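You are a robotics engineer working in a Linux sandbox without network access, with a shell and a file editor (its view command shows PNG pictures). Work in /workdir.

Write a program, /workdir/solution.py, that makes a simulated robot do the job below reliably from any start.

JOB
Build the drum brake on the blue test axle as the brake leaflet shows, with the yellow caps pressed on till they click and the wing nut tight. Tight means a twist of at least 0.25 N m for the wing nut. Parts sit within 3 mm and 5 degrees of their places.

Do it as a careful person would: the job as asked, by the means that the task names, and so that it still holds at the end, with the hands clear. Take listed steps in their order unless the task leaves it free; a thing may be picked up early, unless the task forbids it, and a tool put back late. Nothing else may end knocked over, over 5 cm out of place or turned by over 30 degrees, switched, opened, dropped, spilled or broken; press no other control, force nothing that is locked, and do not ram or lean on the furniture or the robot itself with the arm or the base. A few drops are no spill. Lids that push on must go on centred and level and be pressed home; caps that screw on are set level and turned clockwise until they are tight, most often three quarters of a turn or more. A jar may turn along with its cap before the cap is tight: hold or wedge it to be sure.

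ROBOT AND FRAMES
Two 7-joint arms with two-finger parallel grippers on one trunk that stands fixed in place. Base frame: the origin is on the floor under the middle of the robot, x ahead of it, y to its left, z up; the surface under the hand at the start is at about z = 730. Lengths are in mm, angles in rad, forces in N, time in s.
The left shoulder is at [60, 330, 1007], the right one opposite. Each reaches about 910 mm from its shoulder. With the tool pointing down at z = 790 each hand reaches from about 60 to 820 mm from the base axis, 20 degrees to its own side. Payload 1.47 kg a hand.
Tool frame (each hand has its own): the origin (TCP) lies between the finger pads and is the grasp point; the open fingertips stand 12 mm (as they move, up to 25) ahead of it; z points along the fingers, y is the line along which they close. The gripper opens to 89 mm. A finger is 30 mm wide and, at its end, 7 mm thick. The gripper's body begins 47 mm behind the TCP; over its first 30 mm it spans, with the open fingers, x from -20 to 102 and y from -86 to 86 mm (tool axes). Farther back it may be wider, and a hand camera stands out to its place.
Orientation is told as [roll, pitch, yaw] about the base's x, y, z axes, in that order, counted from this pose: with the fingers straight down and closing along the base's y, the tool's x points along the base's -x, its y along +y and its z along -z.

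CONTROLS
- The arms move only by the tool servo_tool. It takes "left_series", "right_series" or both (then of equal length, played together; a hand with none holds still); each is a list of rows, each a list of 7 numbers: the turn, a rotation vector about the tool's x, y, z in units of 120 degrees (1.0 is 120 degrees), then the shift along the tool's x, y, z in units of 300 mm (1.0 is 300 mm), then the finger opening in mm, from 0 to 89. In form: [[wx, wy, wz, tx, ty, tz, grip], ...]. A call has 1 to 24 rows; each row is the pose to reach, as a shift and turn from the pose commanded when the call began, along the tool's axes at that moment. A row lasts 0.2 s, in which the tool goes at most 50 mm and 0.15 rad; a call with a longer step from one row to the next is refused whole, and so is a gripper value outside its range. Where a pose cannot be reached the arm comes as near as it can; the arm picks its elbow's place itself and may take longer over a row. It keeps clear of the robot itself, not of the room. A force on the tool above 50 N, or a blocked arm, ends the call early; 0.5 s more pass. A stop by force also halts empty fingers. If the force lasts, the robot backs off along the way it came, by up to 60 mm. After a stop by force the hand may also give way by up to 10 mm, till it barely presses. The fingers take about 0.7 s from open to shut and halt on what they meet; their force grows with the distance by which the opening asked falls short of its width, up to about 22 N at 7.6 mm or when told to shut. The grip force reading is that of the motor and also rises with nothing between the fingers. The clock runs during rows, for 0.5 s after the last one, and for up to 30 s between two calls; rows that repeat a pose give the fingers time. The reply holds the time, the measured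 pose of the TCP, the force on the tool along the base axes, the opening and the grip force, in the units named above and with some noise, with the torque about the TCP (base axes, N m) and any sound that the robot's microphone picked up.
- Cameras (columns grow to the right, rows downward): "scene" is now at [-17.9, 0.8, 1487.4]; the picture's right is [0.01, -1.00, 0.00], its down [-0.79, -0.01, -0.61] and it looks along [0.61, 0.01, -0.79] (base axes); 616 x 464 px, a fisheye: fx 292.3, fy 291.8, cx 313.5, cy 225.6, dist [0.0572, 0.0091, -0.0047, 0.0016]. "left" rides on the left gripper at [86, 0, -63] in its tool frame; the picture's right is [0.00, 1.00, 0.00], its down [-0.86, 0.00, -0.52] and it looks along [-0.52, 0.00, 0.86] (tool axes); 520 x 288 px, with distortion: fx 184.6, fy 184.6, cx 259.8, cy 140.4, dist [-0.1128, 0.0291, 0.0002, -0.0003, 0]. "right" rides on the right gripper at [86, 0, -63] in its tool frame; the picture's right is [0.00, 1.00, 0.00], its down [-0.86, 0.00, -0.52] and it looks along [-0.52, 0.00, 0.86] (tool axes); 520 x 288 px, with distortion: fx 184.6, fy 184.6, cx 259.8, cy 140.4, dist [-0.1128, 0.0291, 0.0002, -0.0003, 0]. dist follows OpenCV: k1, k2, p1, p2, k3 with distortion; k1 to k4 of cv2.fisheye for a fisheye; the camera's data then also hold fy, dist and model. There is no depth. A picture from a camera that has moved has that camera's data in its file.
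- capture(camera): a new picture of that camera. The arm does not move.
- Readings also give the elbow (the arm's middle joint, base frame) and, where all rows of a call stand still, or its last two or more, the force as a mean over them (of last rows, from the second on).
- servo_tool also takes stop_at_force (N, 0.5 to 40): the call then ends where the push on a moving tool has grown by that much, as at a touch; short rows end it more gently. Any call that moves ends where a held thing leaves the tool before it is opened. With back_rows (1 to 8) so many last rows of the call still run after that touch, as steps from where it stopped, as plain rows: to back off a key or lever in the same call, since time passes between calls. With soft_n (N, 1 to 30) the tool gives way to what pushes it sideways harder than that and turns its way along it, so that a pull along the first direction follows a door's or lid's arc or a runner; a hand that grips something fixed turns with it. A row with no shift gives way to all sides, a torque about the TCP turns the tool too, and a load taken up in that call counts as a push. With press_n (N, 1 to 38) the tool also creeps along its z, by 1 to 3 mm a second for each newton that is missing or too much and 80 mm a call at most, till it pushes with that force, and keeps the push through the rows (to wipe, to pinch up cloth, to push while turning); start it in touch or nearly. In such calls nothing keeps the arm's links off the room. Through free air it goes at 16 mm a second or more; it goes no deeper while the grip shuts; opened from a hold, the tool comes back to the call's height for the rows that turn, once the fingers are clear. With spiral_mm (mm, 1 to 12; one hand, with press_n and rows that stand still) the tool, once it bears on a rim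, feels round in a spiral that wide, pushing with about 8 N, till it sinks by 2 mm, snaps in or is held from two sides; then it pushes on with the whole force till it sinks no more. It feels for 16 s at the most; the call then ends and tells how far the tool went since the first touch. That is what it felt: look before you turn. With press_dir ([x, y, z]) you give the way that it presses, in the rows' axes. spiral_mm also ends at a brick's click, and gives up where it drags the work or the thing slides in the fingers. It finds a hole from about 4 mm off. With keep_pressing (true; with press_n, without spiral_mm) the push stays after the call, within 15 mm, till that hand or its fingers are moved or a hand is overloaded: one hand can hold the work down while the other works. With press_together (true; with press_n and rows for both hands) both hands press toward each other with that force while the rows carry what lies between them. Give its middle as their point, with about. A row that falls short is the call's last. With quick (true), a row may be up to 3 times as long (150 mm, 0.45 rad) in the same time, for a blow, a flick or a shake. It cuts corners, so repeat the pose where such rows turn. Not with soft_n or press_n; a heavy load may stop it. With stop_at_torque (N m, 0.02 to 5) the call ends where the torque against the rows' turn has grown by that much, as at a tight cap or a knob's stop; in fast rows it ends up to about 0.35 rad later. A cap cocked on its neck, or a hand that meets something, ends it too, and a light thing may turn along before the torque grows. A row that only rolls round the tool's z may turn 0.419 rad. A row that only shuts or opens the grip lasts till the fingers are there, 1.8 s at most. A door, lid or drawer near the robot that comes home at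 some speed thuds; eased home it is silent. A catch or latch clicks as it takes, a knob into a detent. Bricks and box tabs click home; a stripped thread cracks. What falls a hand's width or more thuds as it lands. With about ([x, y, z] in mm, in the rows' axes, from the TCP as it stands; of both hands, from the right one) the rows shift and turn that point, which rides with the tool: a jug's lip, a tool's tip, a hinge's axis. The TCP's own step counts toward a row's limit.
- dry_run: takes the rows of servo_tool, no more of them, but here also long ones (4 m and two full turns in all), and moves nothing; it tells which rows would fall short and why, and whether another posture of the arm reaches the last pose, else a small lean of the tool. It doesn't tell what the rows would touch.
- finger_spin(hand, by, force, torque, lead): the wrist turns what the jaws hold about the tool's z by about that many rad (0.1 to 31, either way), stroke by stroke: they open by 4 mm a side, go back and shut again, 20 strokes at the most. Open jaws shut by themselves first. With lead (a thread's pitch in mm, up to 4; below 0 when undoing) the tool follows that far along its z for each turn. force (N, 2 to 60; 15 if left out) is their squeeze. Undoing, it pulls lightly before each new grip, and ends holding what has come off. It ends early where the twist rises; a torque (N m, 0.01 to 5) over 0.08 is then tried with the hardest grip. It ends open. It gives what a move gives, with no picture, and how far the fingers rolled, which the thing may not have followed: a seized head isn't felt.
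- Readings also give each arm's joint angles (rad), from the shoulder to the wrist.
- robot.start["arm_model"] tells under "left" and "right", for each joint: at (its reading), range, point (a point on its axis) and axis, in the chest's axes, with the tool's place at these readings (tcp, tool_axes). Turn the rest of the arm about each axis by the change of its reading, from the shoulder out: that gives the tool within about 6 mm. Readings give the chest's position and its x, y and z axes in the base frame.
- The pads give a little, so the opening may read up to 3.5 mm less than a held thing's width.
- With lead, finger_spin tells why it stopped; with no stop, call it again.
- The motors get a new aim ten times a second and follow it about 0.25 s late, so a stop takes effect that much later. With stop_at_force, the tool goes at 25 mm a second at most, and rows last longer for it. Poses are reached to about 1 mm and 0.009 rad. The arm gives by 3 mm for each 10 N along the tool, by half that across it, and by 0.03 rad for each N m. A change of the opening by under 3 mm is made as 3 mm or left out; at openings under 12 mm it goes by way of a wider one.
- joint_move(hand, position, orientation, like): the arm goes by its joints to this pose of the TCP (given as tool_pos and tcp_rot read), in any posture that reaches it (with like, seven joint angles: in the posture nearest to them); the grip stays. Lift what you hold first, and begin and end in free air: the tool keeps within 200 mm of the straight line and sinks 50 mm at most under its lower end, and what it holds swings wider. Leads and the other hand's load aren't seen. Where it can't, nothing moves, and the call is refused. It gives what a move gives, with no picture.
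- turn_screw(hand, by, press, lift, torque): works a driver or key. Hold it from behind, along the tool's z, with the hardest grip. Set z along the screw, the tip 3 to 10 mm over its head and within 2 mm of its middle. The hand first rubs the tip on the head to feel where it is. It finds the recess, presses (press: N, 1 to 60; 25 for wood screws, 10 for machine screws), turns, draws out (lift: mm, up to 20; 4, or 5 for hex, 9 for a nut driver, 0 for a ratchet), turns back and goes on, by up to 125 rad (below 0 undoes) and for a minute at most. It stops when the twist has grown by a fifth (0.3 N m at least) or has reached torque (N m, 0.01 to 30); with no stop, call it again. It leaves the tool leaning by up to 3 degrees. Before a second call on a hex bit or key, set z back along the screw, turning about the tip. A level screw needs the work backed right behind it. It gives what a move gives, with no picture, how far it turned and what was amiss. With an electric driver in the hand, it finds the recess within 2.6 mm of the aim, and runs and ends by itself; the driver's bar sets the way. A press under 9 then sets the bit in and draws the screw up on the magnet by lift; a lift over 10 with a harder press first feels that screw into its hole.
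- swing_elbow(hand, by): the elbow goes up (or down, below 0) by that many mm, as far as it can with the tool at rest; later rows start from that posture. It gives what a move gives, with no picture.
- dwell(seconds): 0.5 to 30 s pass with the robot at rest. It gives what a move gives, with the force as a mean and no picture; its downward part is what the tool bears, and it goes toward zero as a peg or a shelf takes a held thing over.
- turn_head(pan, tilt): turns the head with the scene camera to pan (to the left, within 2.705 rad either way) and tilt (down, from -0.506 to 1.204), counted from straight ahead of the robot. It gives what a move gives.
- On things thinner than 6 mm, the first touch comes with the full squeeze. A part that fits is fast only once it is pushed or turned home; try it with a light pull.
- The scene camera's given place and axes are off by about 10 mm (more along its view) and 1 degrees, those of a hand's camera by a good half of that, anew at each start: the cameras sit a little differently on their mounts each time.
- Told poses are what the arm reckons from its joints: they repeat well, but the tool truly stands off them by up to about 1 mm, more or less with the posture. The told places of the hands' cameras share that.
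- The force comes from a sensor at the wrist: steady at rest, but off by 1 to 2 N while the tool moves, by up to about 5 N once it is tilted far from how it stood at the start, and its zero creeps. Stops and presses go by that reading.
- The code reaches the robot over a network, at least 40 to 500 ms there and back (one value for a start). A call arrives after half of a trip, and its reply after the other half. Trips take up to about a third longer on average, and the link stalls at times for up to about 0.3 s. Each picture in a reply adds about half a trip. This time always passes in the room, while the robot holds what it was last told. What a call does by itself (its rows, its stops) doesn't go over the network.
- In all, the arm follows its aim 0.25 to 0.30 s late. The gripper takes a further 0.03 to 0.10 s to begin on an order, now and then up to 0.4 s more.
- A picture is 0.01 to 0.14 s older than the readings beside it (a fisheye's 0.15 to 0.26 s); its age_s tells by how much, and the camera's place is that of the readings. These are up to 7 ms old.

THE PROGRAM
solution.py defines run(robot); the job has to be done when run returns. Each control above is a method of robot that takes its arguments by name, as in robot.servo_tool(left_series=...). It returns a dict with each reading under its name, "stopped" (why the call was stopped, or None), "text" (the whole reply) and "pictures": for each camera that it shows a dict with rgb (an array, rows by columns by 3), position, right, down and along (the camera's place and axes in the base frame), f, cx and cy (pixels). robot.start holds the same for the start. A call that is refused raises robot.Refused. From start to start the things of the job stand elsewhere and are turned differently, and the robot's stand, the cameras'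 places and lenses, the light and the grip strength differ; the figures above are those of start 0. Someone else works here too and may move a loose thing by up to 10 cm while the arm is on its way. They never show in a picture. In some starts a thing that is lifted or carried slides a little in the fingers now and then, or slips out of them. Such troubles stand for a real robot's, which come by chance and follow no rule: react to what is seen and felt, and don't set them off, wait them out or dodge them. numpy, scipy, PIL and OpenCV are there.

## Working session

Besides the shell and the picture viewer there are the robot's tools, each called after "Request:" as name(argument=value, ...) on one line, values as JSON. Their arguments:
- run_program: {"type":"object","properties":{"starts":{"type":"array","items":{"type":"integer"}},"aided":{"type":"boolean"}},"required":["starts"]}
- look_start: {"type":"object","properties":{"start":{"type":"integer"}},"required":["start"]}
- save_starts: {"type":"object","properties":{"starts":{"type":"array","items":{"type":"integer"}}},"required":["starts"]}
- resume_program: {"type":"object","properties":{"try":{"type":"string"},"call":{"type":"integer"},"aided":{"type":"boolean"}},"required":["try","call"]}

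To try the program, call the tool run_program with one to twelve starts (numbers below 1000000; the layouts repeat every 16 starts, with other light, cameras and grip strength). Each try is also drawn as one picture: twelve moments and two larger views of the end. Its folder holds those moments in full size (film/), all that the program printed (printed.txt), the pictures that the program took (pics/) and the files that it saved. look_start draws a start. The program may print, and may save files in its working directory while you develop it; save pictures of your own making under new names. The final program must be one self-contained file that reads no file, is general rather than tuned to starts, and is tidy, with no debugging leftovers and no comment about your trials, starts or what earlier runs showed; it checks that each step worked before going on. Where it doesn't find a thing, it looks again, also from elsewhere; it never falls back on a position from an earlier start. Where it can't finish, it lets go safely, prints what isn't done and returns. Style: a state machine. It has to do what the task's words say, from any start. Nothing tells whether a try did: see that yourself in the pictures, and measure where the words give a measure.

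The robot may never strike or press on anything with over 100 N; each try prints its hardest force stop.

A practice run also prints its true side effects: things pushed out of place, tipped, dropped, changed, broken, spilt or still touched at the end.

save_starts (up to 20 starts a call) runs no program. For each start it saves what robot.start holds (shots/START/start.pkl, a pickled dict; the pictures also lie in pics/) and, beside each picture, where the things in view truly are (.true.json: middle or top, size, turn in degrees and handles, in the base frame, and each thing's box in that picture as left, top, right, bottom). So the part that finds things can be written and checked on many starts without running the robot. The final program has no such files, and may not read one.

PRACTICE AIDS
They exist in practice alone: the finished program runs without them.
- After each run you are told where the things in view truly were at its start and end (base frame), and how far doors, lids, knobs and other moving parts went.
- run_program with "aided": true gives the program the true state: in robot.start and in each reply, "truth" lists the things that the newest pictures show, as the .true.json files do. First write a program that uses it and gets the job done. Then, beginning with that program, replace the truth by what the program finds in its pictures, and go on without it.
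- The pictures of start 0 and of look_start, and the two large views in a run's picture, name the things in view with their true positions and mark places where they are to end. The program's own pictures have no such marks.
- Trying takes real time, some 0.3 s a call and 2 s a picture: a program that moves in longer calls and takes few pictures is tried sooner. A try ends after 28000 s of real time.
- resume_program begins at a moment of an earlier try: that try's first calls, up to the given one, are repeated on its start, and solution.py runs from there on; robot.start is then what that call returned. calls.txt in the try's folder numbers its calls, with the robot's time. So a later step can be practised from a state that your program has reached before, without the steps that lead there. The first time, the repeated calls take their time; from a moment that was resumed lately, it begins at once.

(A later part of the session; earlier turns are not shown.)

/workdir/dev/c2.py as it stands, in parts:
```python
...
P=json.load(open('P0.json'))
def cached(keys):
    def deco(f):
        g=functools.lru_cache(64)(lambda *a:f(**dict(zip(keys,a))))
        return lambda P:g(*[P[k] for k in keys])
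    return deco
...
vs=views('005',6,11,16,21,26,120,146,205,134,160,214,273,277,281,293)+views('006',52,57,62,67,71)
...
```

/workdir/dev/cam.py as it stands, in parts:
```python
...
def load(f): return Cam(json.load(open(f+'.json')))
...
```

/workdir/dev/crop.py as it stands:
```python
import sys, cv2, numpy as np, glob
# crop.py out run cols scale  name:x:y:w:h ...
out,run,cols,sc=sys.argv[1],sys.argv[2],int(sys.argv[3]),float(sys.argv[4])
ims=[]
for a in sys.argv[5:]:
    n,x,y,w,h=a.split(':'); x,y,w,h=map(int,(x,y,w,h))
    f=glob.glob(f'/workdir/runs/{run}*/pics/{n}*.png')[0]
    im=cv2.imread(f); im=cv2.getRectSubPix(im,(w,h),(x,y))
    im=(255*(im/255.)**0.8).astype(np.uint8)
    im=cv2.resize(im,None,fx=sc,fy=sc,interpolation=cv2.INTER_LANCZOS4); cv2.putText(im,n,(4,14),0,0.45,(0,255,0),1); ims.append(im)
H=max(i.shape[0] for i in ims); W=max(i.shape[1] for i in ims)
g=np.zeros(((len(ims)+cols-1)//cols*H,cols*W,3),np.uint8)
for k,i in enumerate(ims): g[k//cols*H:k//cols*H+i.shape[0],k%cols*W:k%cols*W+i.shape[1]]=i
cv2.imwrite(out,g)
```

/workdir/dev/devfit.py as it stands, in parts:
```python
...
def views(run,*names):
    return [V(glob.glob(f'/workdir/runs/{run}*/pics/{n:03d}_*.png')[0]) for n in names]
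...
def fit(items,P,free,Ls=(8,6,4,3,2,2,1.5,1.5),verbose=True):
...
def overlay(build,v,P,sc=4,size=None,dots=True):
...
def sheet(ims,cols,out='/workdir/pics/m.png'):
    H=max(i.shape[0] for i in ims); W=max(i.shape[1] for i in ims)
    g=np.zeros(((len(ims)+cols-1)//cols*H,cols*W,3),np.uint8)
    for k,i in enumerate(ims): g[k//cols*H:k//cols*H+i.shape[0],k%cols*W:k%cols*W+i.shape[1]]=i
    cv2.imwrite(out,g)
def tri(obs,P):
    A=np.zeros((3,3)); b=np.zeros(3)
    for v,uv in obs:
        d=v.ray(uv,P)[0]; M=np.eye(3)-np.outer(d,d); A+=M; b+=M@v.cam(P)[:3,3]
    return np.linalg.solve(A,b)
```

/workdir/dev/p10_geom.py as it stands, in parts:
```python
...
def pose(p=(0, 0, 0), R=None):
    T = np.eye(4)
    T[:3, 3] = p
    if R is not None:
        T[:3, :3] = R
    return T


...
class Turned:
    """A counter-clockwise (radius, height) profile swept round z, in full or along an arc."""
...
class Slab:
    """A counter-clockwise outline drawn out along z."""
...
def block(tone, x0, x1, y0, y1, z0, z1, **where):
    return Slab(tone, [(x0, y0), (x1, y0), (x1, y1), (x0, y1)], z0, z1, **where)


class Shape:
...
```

View /workdir/pics/m.png

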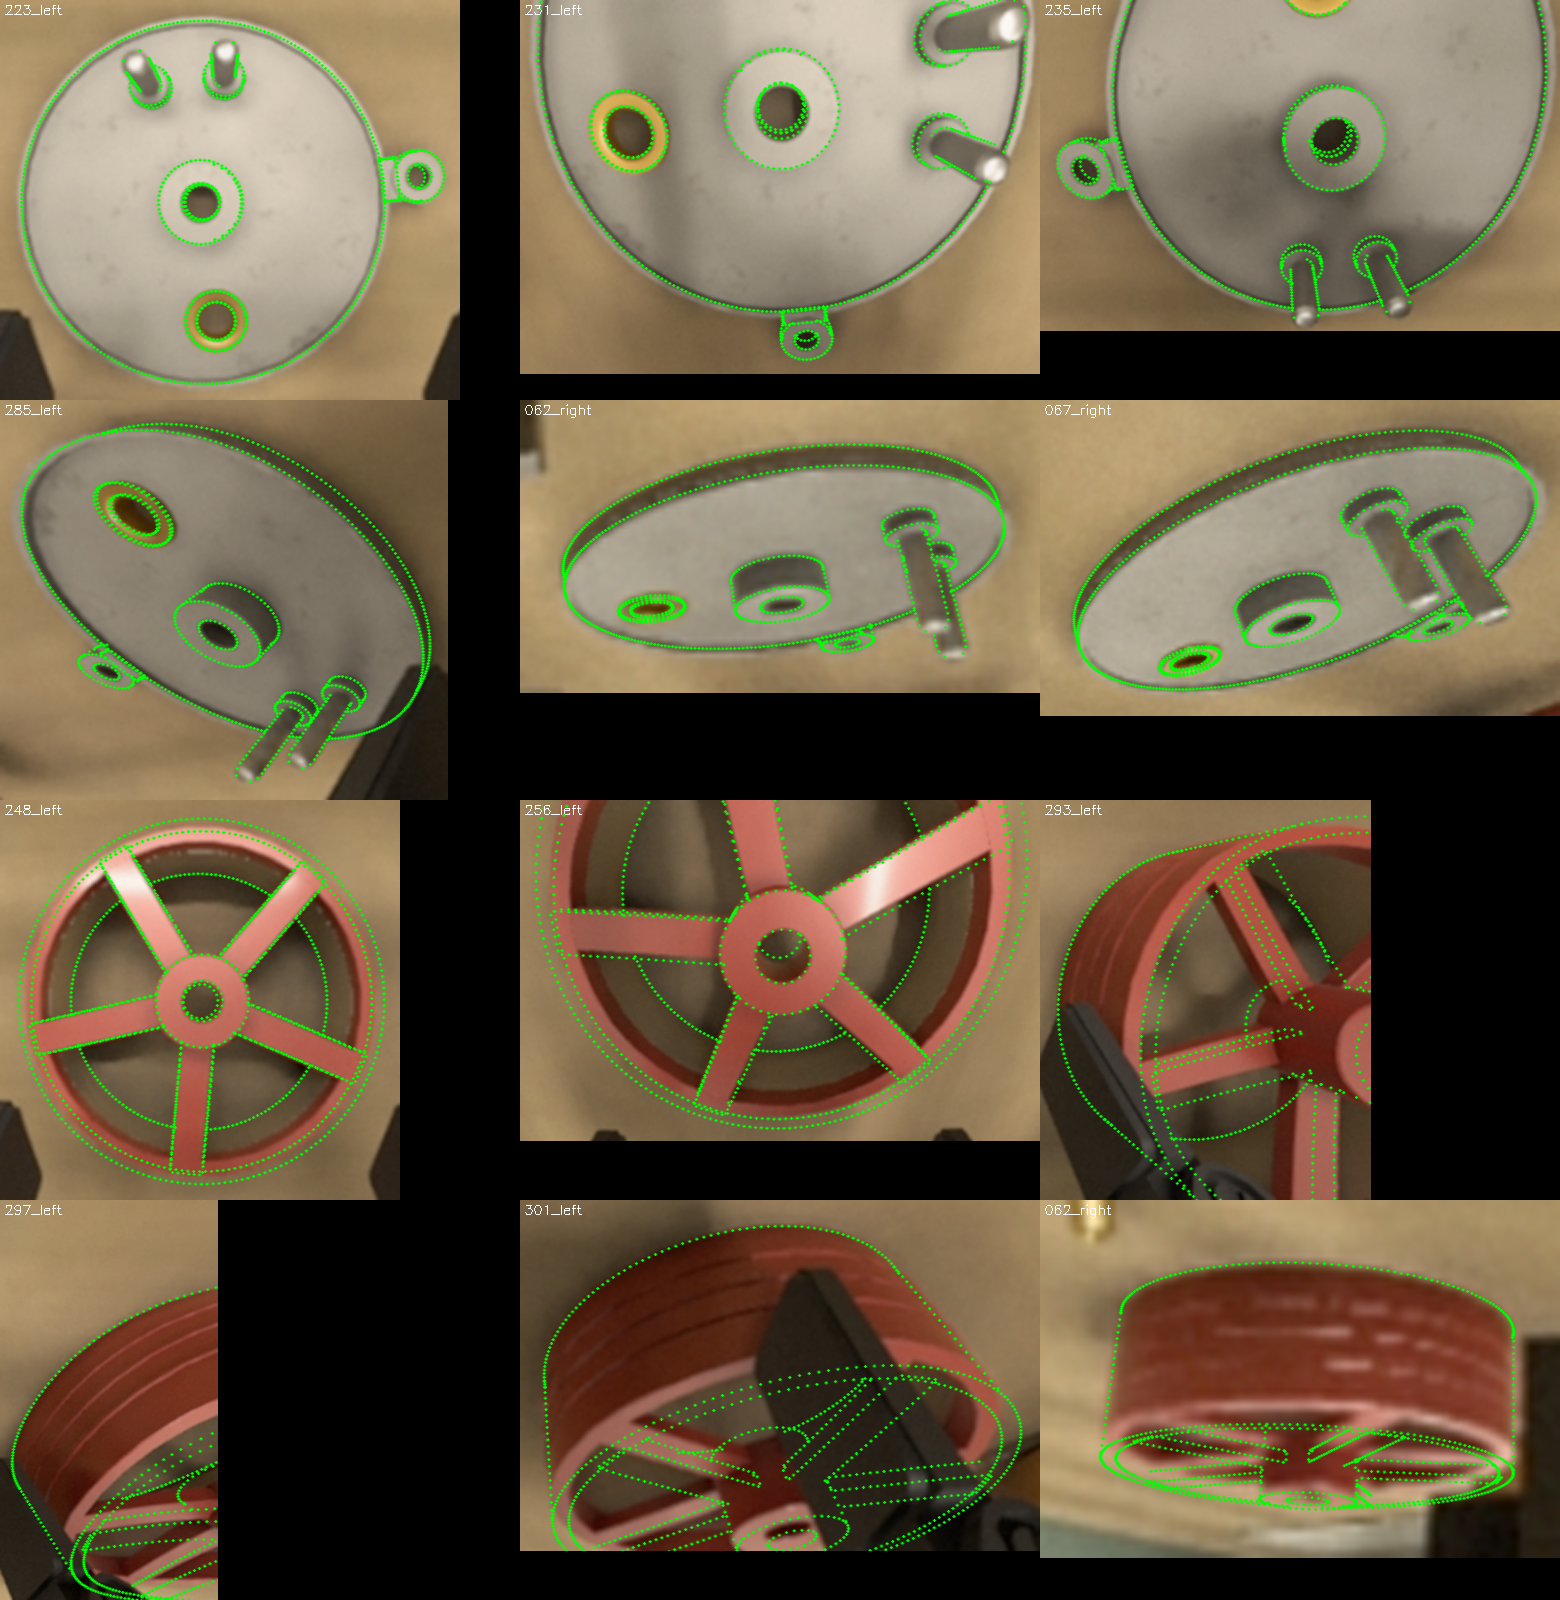

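```bash
cd /workdir/dev && cat > c3.py <<'E'
from c2 import *
P.update(json.load(open('P2.json')))
A=dict(pR=65.5,pi_=63.5,pl=8,pt=6,hr=14,hz=16,hb=6.4,cy=-42,cr=10.5,cb=6.5,cz=7,ax=13,ay=42,kr=7,kz=10,nz=38,nr=4,lx=78,lr=10,lb=4.5,lz=6,lw=8,lt=6)
@cached(list(A))
def plate(pR,pi_,pl,pt,hr,hz,hb,cy,cr,cb,cz,ax,ay,kr,kz,nz,nr,lx,lr,lb,lz,lw,lt):
    return Shape(Turned('s',[(hb,0),(pR,0),(pR,pl),(pi_,pl),(pi_,pt),(hr,pt),(hr,hz),(hb,hz)]),rod('y',cr,pt,cz,cb,at=(0,cy,0)),rod('s',lr,0,lz,lb,at=(lx,0,0)),block('s',64,71,-lw,lw,0,lt),
      *[s for x in(-ax,ax) for s in(rod('s',kr,pt,kz,at=(x,ay,0)),pin('s',nr,kz,nz,at=(x,ay,0)))],step=1.5)
P.update(A)
pb=lambda P:(plate(P),pose([P['Px'],P['Py'],730],rz(rad(P['Pyaw']))))
pv=views('005',223,227,231,235,240,273,285,281,261,6,21)+views('006',57,62,67)
D=dict(dR=62,dr=57,dz=38,Hr=15,Hb=6.5,Hz=52,sw=6,s0=32,s1=38,H0=30)
@cached(list(D))
def drum(dR,dr,dz,Hr,Hb,Hz,sw,s0,s1,H0):
    return Shape(rod('r',dR,0,dz,dr),rod('r',Hr,H0,Hz,Hb),*[block('r',Hr-1,dr+1,-sw,sw,s0,s1,R=rz(PI/2+k*2*PI/5)) for k in range(5)])
P.update(D)
db=lambda P:(drum(P),pose([P['Dx'],P['Dy'],730],rz(rad(P['Dyaw']))))
dv=views('005',248,252,256,261,265,293,297,301,6,11)+views('006',62,67)
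if __name__=='__main__':
    ck=['left'+k for k in 'xyzabc']
    fit([(pb,pv),(db,dv),(bb,vs)],P,['Px','Py','Pyaw','Dx','Dy','Dyaw']+list(A)+list(D)+ck,Ls=(3,2,2,1.5,1.5))
    json.dump(P,open('P3.json','w'))
    sheet([overlay(pb,pv[i],P,size=(520,330)) for i in(2,3,12)]+[overlay(db,dv[i],P,size=(520,330)) for i in(0,2,5,6,7,10)],3)
E
time python3 c3.py
```

```text
rms 0.421 n 33507 w 0.47 Px=355.41(0.01) Py=270.54(0.01) Pyaw=96.75(0.02) Dx=564.07(0.01) Dy=300.08(0.01) Dyaw=-95.48(0.02) pR=65.78(0.02) pi_=63.62(0.02) pl=7.67(0.03) pt=5.06(0.04) hr=13.70(0.03) hz=15.86(0.07) hb=6.31(0.04) cy=-42.38(0.04) cr=10.75(0.03) cb=6.94(0.04) cz=6.34(0.07) ax=13.02(0.03) ay=42.08(0.04) kr=6.98(0.04) kz=10.44(0.10) nz=38.71(0.29) nr=3.89(0.03) lx=78.36(0.10) lr=9.21(0.05) lb=4.38(0.07) lz=5.52(0.11) lw=7.71(0.09) lt=5.70(0.13) dR=62.11(0.03) dr=56.81(0.03) dz=38.75(0.04) Hr=14.81(0.03) Hb=6.47(0.04) Hz=51.41(0.09) sw=5.45(0.01) s0=33.30(0.12) s1=38.60(0.04) H0=30.50(0.17) leftx=-3.87(0.02) lefty=0.68(0.03) leftz=9.86(0.02) lefta=0.12(0.02) leftb=-1.02(0.01) leftc=0.62(0.01)
real	0m24.476s
user	0m21.047s
sys	0m3.995s
```

View /workdir/pics/m.png

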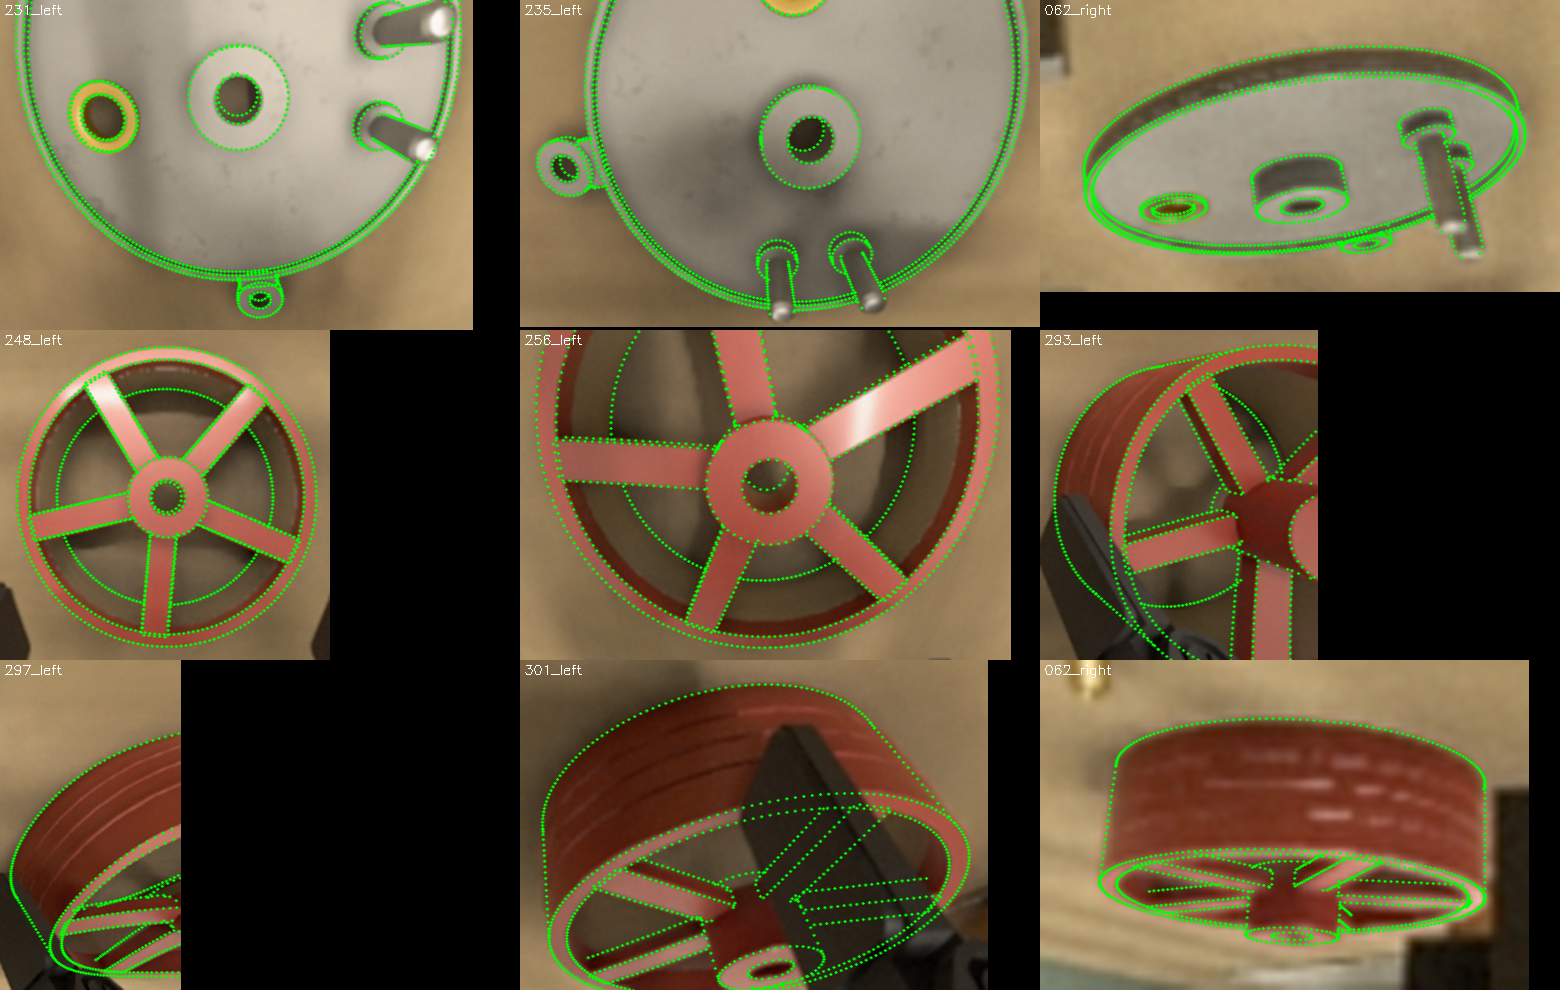

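```bash
cd /workdir/dev && cat > c4.py <<'E'
from c2 import *
P.update(json.load(open('P3.json')))
W={int(v.name[:3]):v for v in views('005',35,40,45,50,55,64,69,74,79,84)}
def cp(x,y,tile): # crop coords -> pixel
    return (275-124.5+((x%800)+.5)/3.2-.5,110-74.5+((y%480)+.5)/3.2-.5)
for n,a,b in [('boss',(701,178),(124,866)),('post1',(527,316),(240,736)),('post2',(228,320),(558,735)),('col1',(517,292),(246,716)),('col2',(236,293),(540,716)),('toe a',(2,120),(684,887)),('toe b',(122,115),(590,890)),('toe c',(128,158),(596,860)),('toe d',(22,183),(683,850)),('rim end',(675,280),(100,785)),('rim end2',(12,195),(699,857)),('web end',(577,177),(213,808)),('lin',(651,318),(100,738)),('lin2',(38,255),(714,798))]:
    print(n,tri([(W[50],cp(*a,0)),(W[40],cp(*b,0))],P).round(1))
E
python3 c4.py; cd ..; python3 dev/crop.py pics/m.png 005 4 4 160:50:235:100:100 285:270:110:100:100 281:270:110:100:100 193:271:120:100:100 172:272:110:110:100 181:272:115:100:100 209:272:120:100:100 214:272:115:100:100 107:240:60:100:100 125:272:115:100:100 151:271:116:100:100 155:330:140:100:100; python3 dev/crop.py pics/m2.png 006 4 5 062:267:115:80:80 067:265:115:80:80 071:228:112:80:80 071:297:125:80:80 076:245:100:80:80 081:267:112:80:80 091:270:112:100:80 091:172:106:80:80
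```

```text
boss [330.7 -94.1 751.2]
post1 [309.3 -73.9 750.3]
post2 [309.  -30.  750.8]
col1 [309.4 -74.2 742.7]
col2 [309.3 -30.1 742.8]
toe a [337.6  -2.3 748.6]
toe b [337.7 -18.9 748.9]
toe c [332.1 -18.6 748.2]
toe d [329.6  -4.3 749.3]
rim end [316.  -94.4 751.6]
rim end2 [328.8  -3.8 752.3]
web end [327.1 -81.8 739.6]
lin [309.1 -93.2 750.5]
lin2 [319.3  -3.6 750.2]
```

View /workdir/pics/m.png

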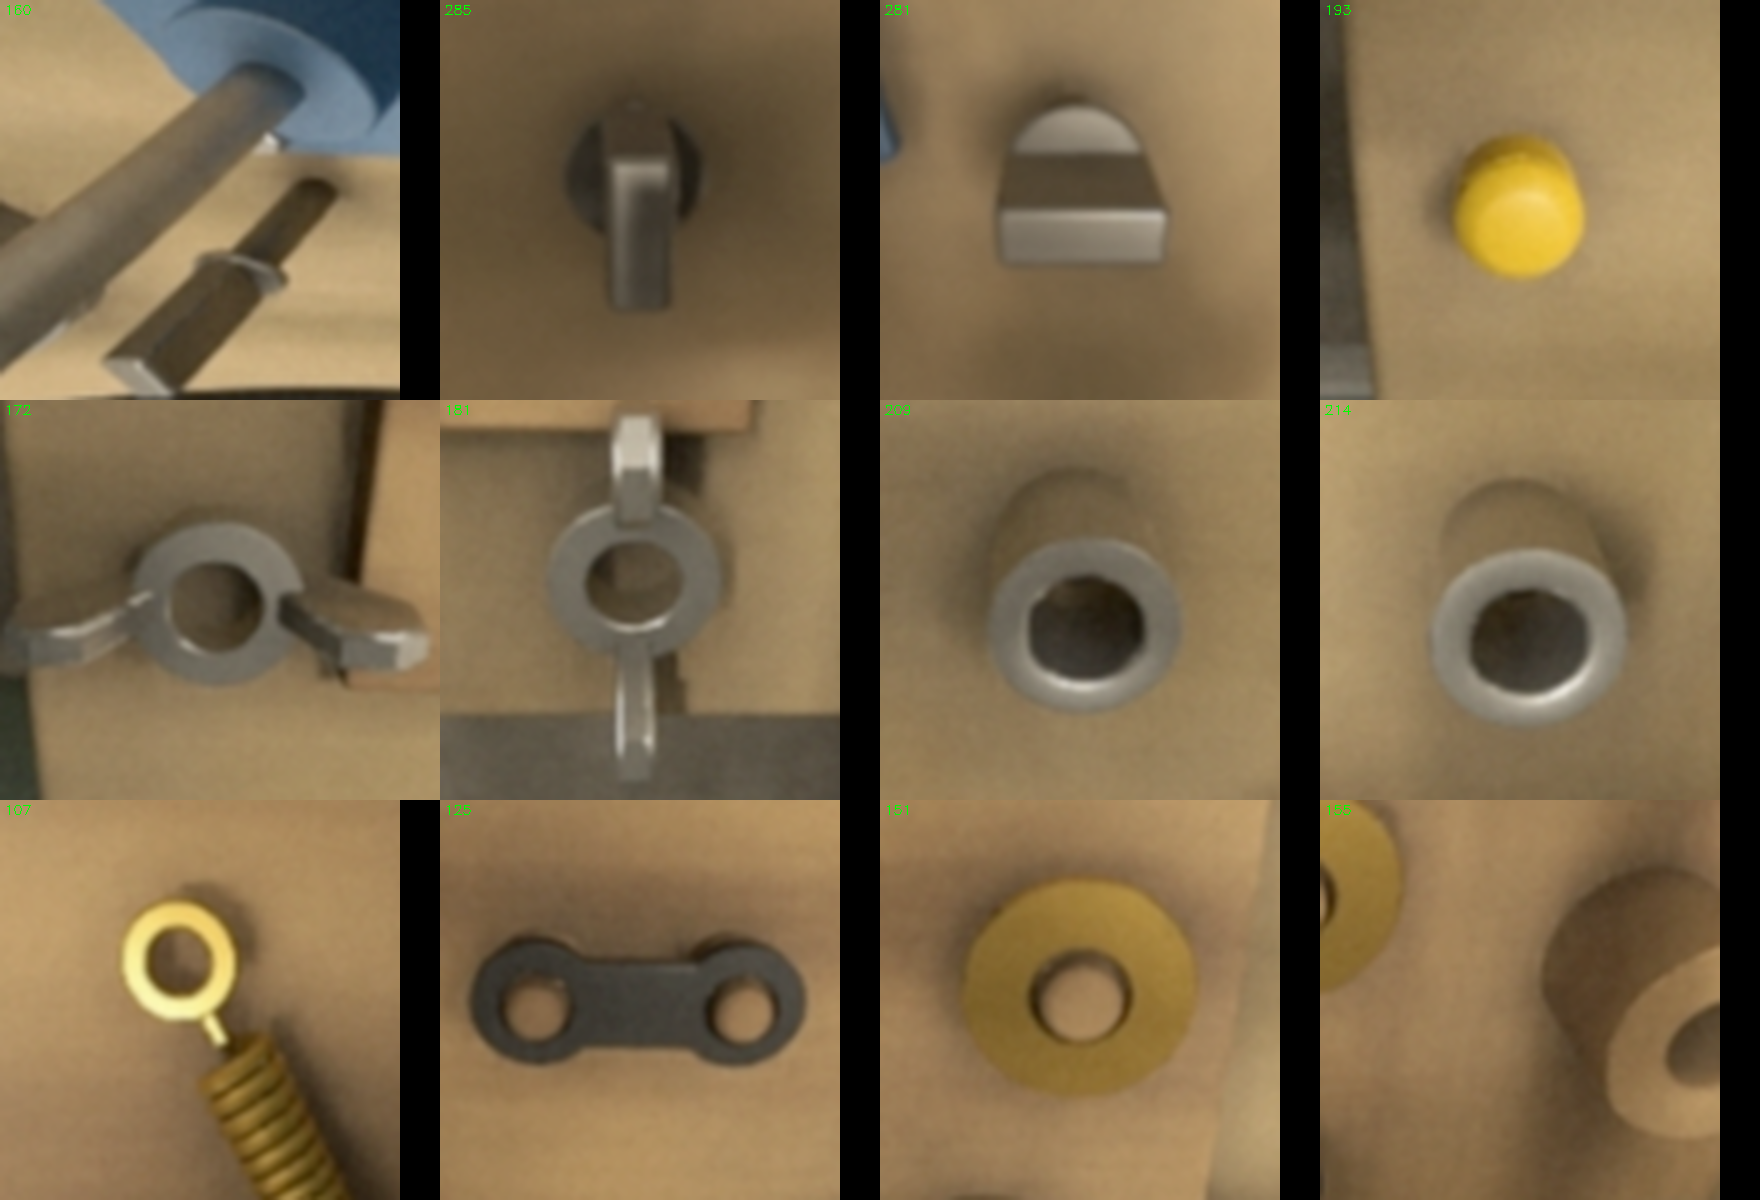

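View /workdir/pics/m2.png

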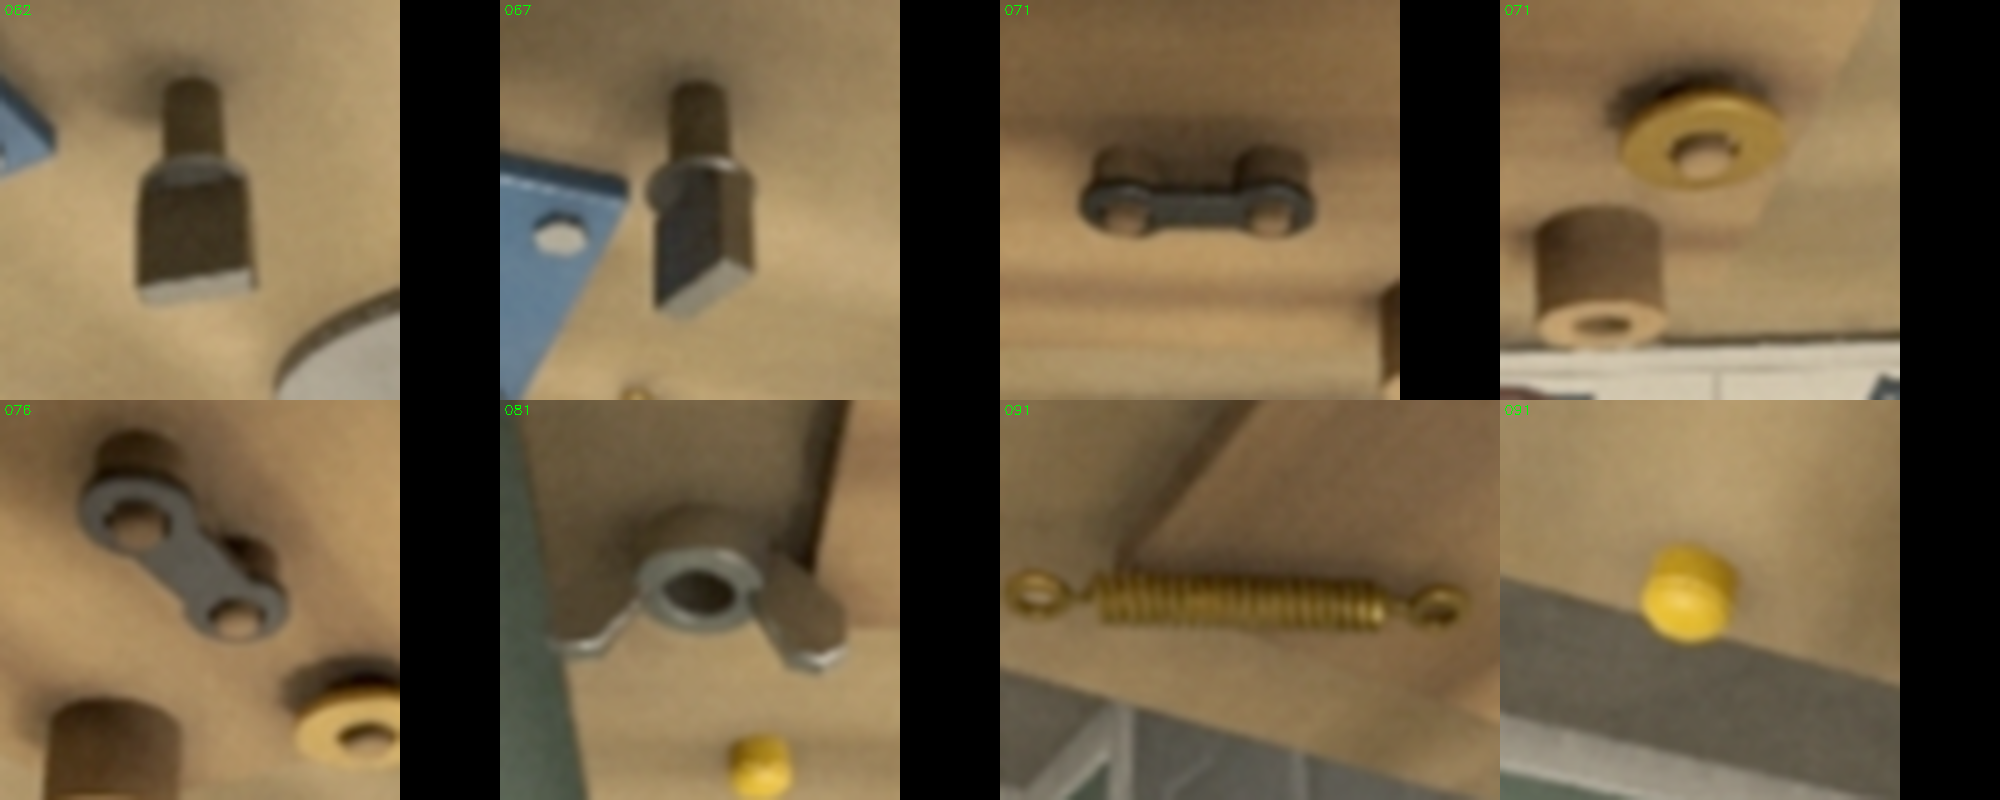

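```bash
cd /workdir/dev && cat > c4.py <<'E'
from c2 import *
import sys
P.update(json.load(open('P3.json')))
S=dict(Bx=13,By=42,Br=9,Bb=4.4,Bz=22,w0=34,w1=10,wz0=0,r0=49,r1=52,rz1=22,l1=55,lz0=1,lz1=21,a0=-73,a1=57,la0=-63.5,la1=50,wa1=60,Qx=34,Qy=22,Qr=2.2,Qz=21,Cr=5,Cz=13,t0=5.8,ty0=-50,ty1=-33,tx1=11.5,tx2=14,ty2=-48,tz=19)
def mk(m):
  @cached(list(S))
  def shoe(Bx,By,Br,Bb,Bz,w0,w1,wz0,r0,r1,rz1,l1,lz0,lz1,a0,a1,la0,la1,wa1,Qx,Qy,Qr,Qz,Cr,Cz,t0,ty0,ty1,tx1,tx2,ty2,tz):
    arc=lambda a,b:(rad(a),rad(b)) if m>0 else (PI-rad(b),PI-rad(a))
    toe=[(m*x,y) for x,y in [(t0,ty0),(tx2,ty2),(tx1,ty1),(t0,ty1)]][::m]
    return Shape(rod('s',Br,0,Bz,Bb,at=(m*Bx,By,0)),rod('s',r0+.5,wz0,w1,w0,arc=arc(a0,wa1)),rod('s',r1,0,rz1,r0,arc=arc(a0,a1)),rod('l',l1,lz0,lz1,r1-.5,arc=arc(la0,la1)),Slab('s',toe,0,tz),
      *[s for y in(-Qy,Qy) for s in(rod('s',Cr,w1,Cz,at=(m*Qx,y,0)),pin('s',Qr,Cz,Qz,at=(m*Qx,y,0)))],step=1.2)
  return shoe
s1,s2=mk(1),mk(-1)
P.update(S); P.update(S1x=343.5,S1y=-52,S1a=180,S2x=363.4,S2y=-178.6,S2a=-5)
sb1=lambda P:(s1(P),pose([P['S1x'],P['S1y'],730],rz(rad(P['S1a']))))
sb2=lambda P:(s2(P),pose([P['S2x'],P['S2y'],730],rz(rad(P['S2a']))))
v1=views('005',35,40,45,50,55,64,21)+views('006',96); v2=views('005',35,64,69,74,79,84,189)+views('006',6,24,96,101)
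if __name__=='__main__':
    ps=['S1x','S1y','S1a','S2x','S2y','S2a']
    fit([(sb1,v1),(sb2,v2)],P,ps,Ls=(6,4,3,3))
    fit([(sb1,v1),(sb2,v2)],P,ps+[k for k in S if k not in('Bx','By')],Ls=(3,3,2,2,1.5,1.5))
    json.dump(P,open('P4.json','w'))
    sheet([overlay(sb1,v1[i],P,size=(780,420)) for i in(1,3,7)]+[overlay(sb2,v2[i],P,size=(780,420)) for i in(4,7,9)],2)
E
time python3 c4.py
```

```text
rms 0.826 n 16285 w 0.47 S1x=343.96(0.02) S1y=-52.10(0.03) S1a=180.05(0.05) S2x=363.22(0.02) S2y=-178.65(0.03) S2a=-4.70(0.04)
rms 0.371 n 14617 w 0.49 S1x=343.40(0.02) S1y=-51.87(0.01) S1a=180.31(0.03) S2x=362.46(0.03) S2y=-178.63(0.01) S2a=-5.10(0.03) Br=9.46(0.01) Bb=4.44(0.02) Bz=21.63(0.03) w0=34.03(0.03) w1=9.26(0.04) wz0=-0.59(0.09) r0=48.06(0.02) r1=50.84(0.02) rz1=21.55(0.02) l1=54.80(0.03) lz0=1.17(0.14) lz1=19.54(0.03) a0=-73.88(0.09) a1=57.00(0.06) la0=-64.19(0.11) la1=50.05(0.07) wa1=61.24(0.09) Qx=33.90(0.03) Qy=21.92(0.02) Qr=2.20(0.03) Qz=21.87(0.21) Cr=4.79(0.02) Cz=13.57(0.05) t0=5.25(0.05) ty0=-49.95(0.10) ty1=-33.15(0.04) tx1=11.16(0.07) tx2=13.93(0.09) ty2=-48.63(0.13) tz=18.74(0.05)
real	0m20.443s
user	0m20.177s
sys	0m0.943s
```

View /workdir/pics/m.png

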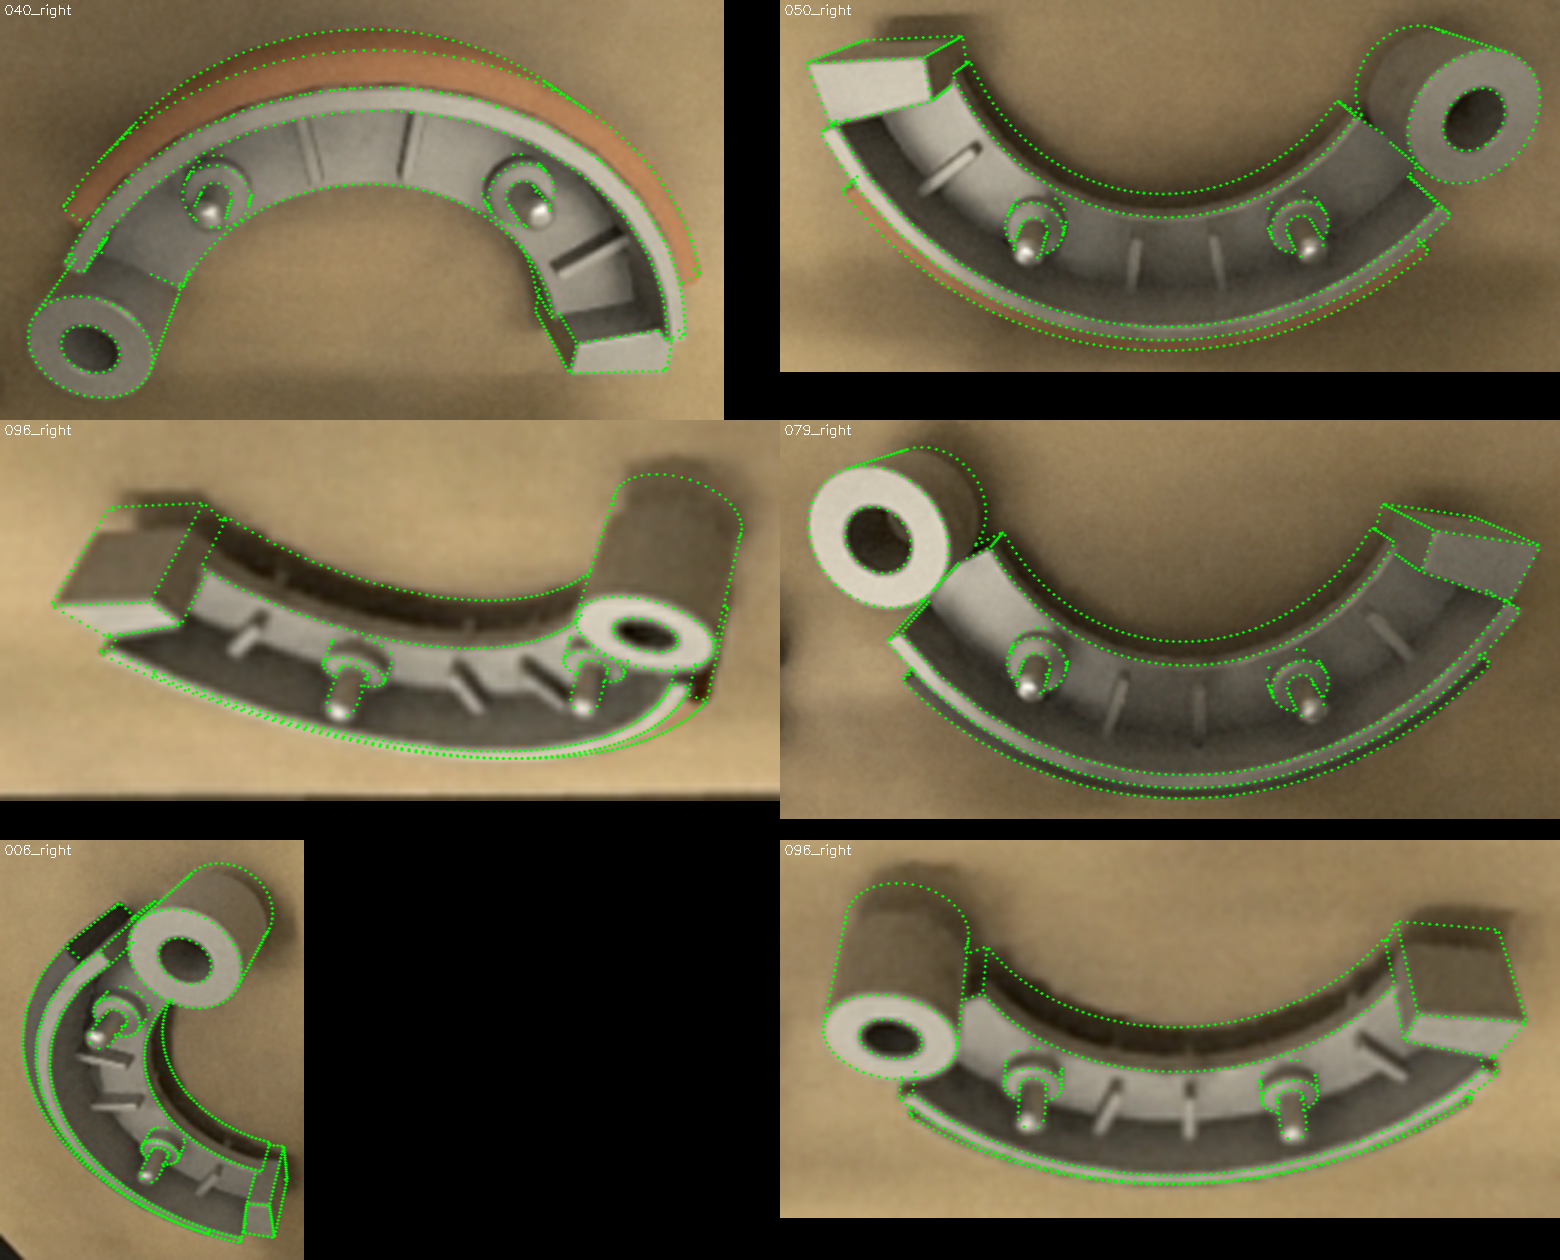

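```bash
cd /workdir/dev && cat > c5.py <<'E'
from c2 import *
import sys
P.update(json.load(open('P4.json')))
def job(name,keys,fn,p,vs,free6=False,fix=()):
    P.update({name+k:v for k,v in keys.items()}); ks=[name+k for k in keys]
    g=functools.lru_cache(64)(lambda *a:fn(**dict(zip(keys,a))))
    for k,v in zip(['X','Y','Z','A','RX','RY'],p): P[name+k]=v
    b=lambda P:(g(*[P[k] for k in ks]),pose([P[name+'X'],P[name+'Y'],P[name+'Z']],rz(rad(P[name+'A']))@ry(rad(P[name+'RY']))@rx(rad(P[name+'RX']))))
    ps=[name+k for k in (['X','Y','Z','A','RX','RY'] if free6 else ['X','Y','A'])]
    fit([(b,vs)],P,ps,Ls=(5,4,3),verbose=False)
    fit([(b,vs)],P,ps+[k for k in ks if k[len(name):] not in fix],Ls=(3,3,2,2,1.5,1.5))
    return [overlay(b,v,P,size=(260,240)) for v in vs[:6]]
ims=[]
ims+=job('cam.',dict(r=6,z0=20,cr=10,z1=22,hw=10,ht=4,z2=44),lambda r,z0,cr,z1,hw,ht,z2:Shape(rod('s',r,0,z0),rod('s',cr,z0,z1),block('s',-ht,ht,-hw,hw,z1,z2),step=1),[375,116,730,75,0,0],views('006',62,67)+views('005',160,273,281,285,277,223,21,26,6)+views('006',57))
ims+=job('slv.',dict(r=11,b=6.5,h=28),lambda r,b,h:Shape(rod('s',r,0,h,b),step=1),[590,21,730,0,0,0],views('005',209,214,205,120,146,151,293,297,16,26))
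ims+=job('cap.',dict(r=7.5,h=12,c=1.5,d=1.5),lambda r,h,c,d:Shape(Turned('y',[(0,0),(r,0),(r,h-d),(r-c,h),(0,h)]),step=1),[376,-319,730,0,0,0],views('005',193,197,189,112,102,107,93)+views('006',91,96))
def nut(r,b,h,t,x0,x1,z1,x2,z2,x3,z3,x4,z4,x5,z5):
    w=[(x0,2),(x1,z1),(x2,z2),(x3,z3),(x4,z4),(x5,z5)]
    return Shape(rod('s',r,0,h,b),*[Slab('s',w,-t,t,R=rz(a)@rx(PI/2)) for a in(0,PI)],step=1)
ims+=job('nut.',dict(r=11.5,b=6,h=11,t=2.2,x0=10,x1=23,z1=13,x2=25,z2=21,x3=22,z3=25,x4=16,z4=24,x5=9,z5=11),nut,[596,-310,731.2,92,0,6],views('005',172,176,181,168)+views('006',81,86)+views('005',102,97,120),free6=True)
ims+=job('spr.',dict(r=5,l=24,ex=34,er=5.5,eb=3.3,et=.8),lambda r,l,ex,er,eb,et:Shape(rod('y',r,-l,l,R=ry(PI/2)),*[rod('y',er,-et,et,eb,at=(x,0,0)) for x in(-ex,ex)],step=1),[452,-276,745,-153,0,0],views('005',97,102,107,112,93)+views('006',91)+views('005',197),free6=True)
ims+=job('lnk.',dict(ex=13,er=8.5,eb=4.5,hw=6,t=3,pr=3.5,pz=6,sr=7),lambda ex,er,eb,hw,t,pr,pz,sr:Shape(block('d',-6,6,-hw,hw,0,t),*[s for x in(-ex,ex) for s in(rod('d',er,0,t,eb,at=(x,0,0)),rod('w',pr,0,pz,at=(x,0,0)),rod('w',sr,-8,0,at=(x,0,0)))],step=1),[523,-154,748,-91,0,0],views('005',125,129,138,151)+views('006',71,76)+views('005',134,120,160,146))
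ims+=job('wsh.',dict(r=15,b=6.5,t=2.5,pr=5,pz=5),lambda r,b,t,pr,pz:Shape(rod('y',r,0,t,b),rod('w',pr,0,pz),step=1),[524,-91,748,-91,0,0],views('005',151,155,160,125)+views('006',71,76)+views('005',134,120,146))
sheet(ims,6)
ims=job('brd.',dict(hx=112,hy=88,t=10,sx=-73,sy=62,sr=15,sb=7,sz=34),lambda hx,hy,t,sx,sy,sr,sb,sz:Shape(block('w',-hx,hx,-hy,hy,0,t),rod('w',sr,t,sz,sb,at=(sx,sy,0)),step=2),[523,-179,730,-91,0,0],views('005',146,151,155,205,120,138,6,11,16)+views('006',71,76))
sheet(ims,6,'/workdir/pics/m2.png')
json.dump(P,open('P5.json','w'))
E
time python3 c5.py
```

```text
rms 0.488 n 3451 w 0.26 cam.X=375.07(0.04) cam.Y=115.83(0.03) cam.A=74.63(0.36) cam.r=5.50(0.07) cam.z0=22.48(0.14) cam.cr=9.57(0.05) cam.z1=23.08(0.12) cam.hw=9.62(0.06) cam.ht=3.55(0.04) cam.z2=43.57(0.08)
rms 0.387 n 1928 w 0.40 slv.X=590.27(0.03) slv.Y=21.50(0.03) slv.A=0.13(5.48) slv.r=10.83(0.02) slv.b=6.50(0.03) slv.h=27.69(0.03)
rms 0.404 n 1064 w 0.43 cap.X=376.09(0.03) cap.Y=-319.17(0.03) cap.A=0.24(5.72) cap.r=7.22(0.03) cap.h=12.05(0.07) cap.c=1.94(0.05) cap.d=2.40(0.09)
rms 0.526 n 3081 w 0.25 nut.X=595.71(0.07) nut.Y=-310.87(0.08) nut.Z=730.73(0.16) nut.A=91.78(0.17) nut.RX=-0.82(0.27) nut.RY=2.68(0.30) nut.r=11.35(0.05) nut.b=6.23(0.06) nut.h=10.81(0.18) nut.t=1.98(0.05) nut.x0=11.40(0.37) nut.x1=20.98(0.58) nut.z1=11.87(0.87) nut.x2=23.97(0.16) nut.z2=20.93(0.50) nut.x3=22.40(0.14) nut.z3=25.59(0.31) nut.x4=16.60(0.14) nut.z4=24.83(0.31) nut.x5=9.55(0.20) nut.z5=10.87(0.42)
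rms 0.422 n 2194 w 0.45 spr.X=451.52(0.02) spr.Y=-276.37(0.02) spr.Z=744.81(0.04) spr.A=-153.31(0.04) spr.RX=0.30(0.75) spr.RY=0.13(0.08) spr.r=4.60(0.02) spr.l=23.61(0.06) spr.ex=34.11(0.02) spr.er=5.45(0.02) spr.eb=3.19(0.03) spr.et=0.98(0.05)
rms 0.420 n 4491 w 0.38 lnk.X=523.04(0.02) lnk.Y=-154.29(0.02) lnk.A=-90.69(0.07) lnk.ex=13.02(0.02) lnk.er=8.55(0.02) lnk.eb=4.74(0.03) lnk.hw=6.01(0.04) lnk.t=2.47(0.04) lnk.pr=3.47(0.02) lnk.pz=4.86(0.07) lnk.sr=6.69(0.05)
rms 0.407 n 2479 w 0.46 wsh.X=523.90(0.02) wsh.Y=-91.18(0.02) wsh.A=-91.06(5.76) wsh.r=14.74(0.02) wsh.b=6.61(0.03) wsh.t=2.46(0.05) wsh.pr=4.85(0.03) wsh.pz=4.77(0.09)
rms 0.377 n 4634 w 0.44 brd.X=522.80(0.03) brd.Y=-179.48(0.04) brd.A=-90.65(0.02) brd.hx=112.09(0.04) brd.hy=87.78(0.03) brd.t=9.12(0.04) brd.sx=-73.35(0.09) brd.sy=63.22(0.12) brd.sr=15.05(0.07) brd.sb=7.07(0.12) brd.sz=33.95(0.12)
real	0m18.920s
user	0m17.505s
sys	0m1.969s
```

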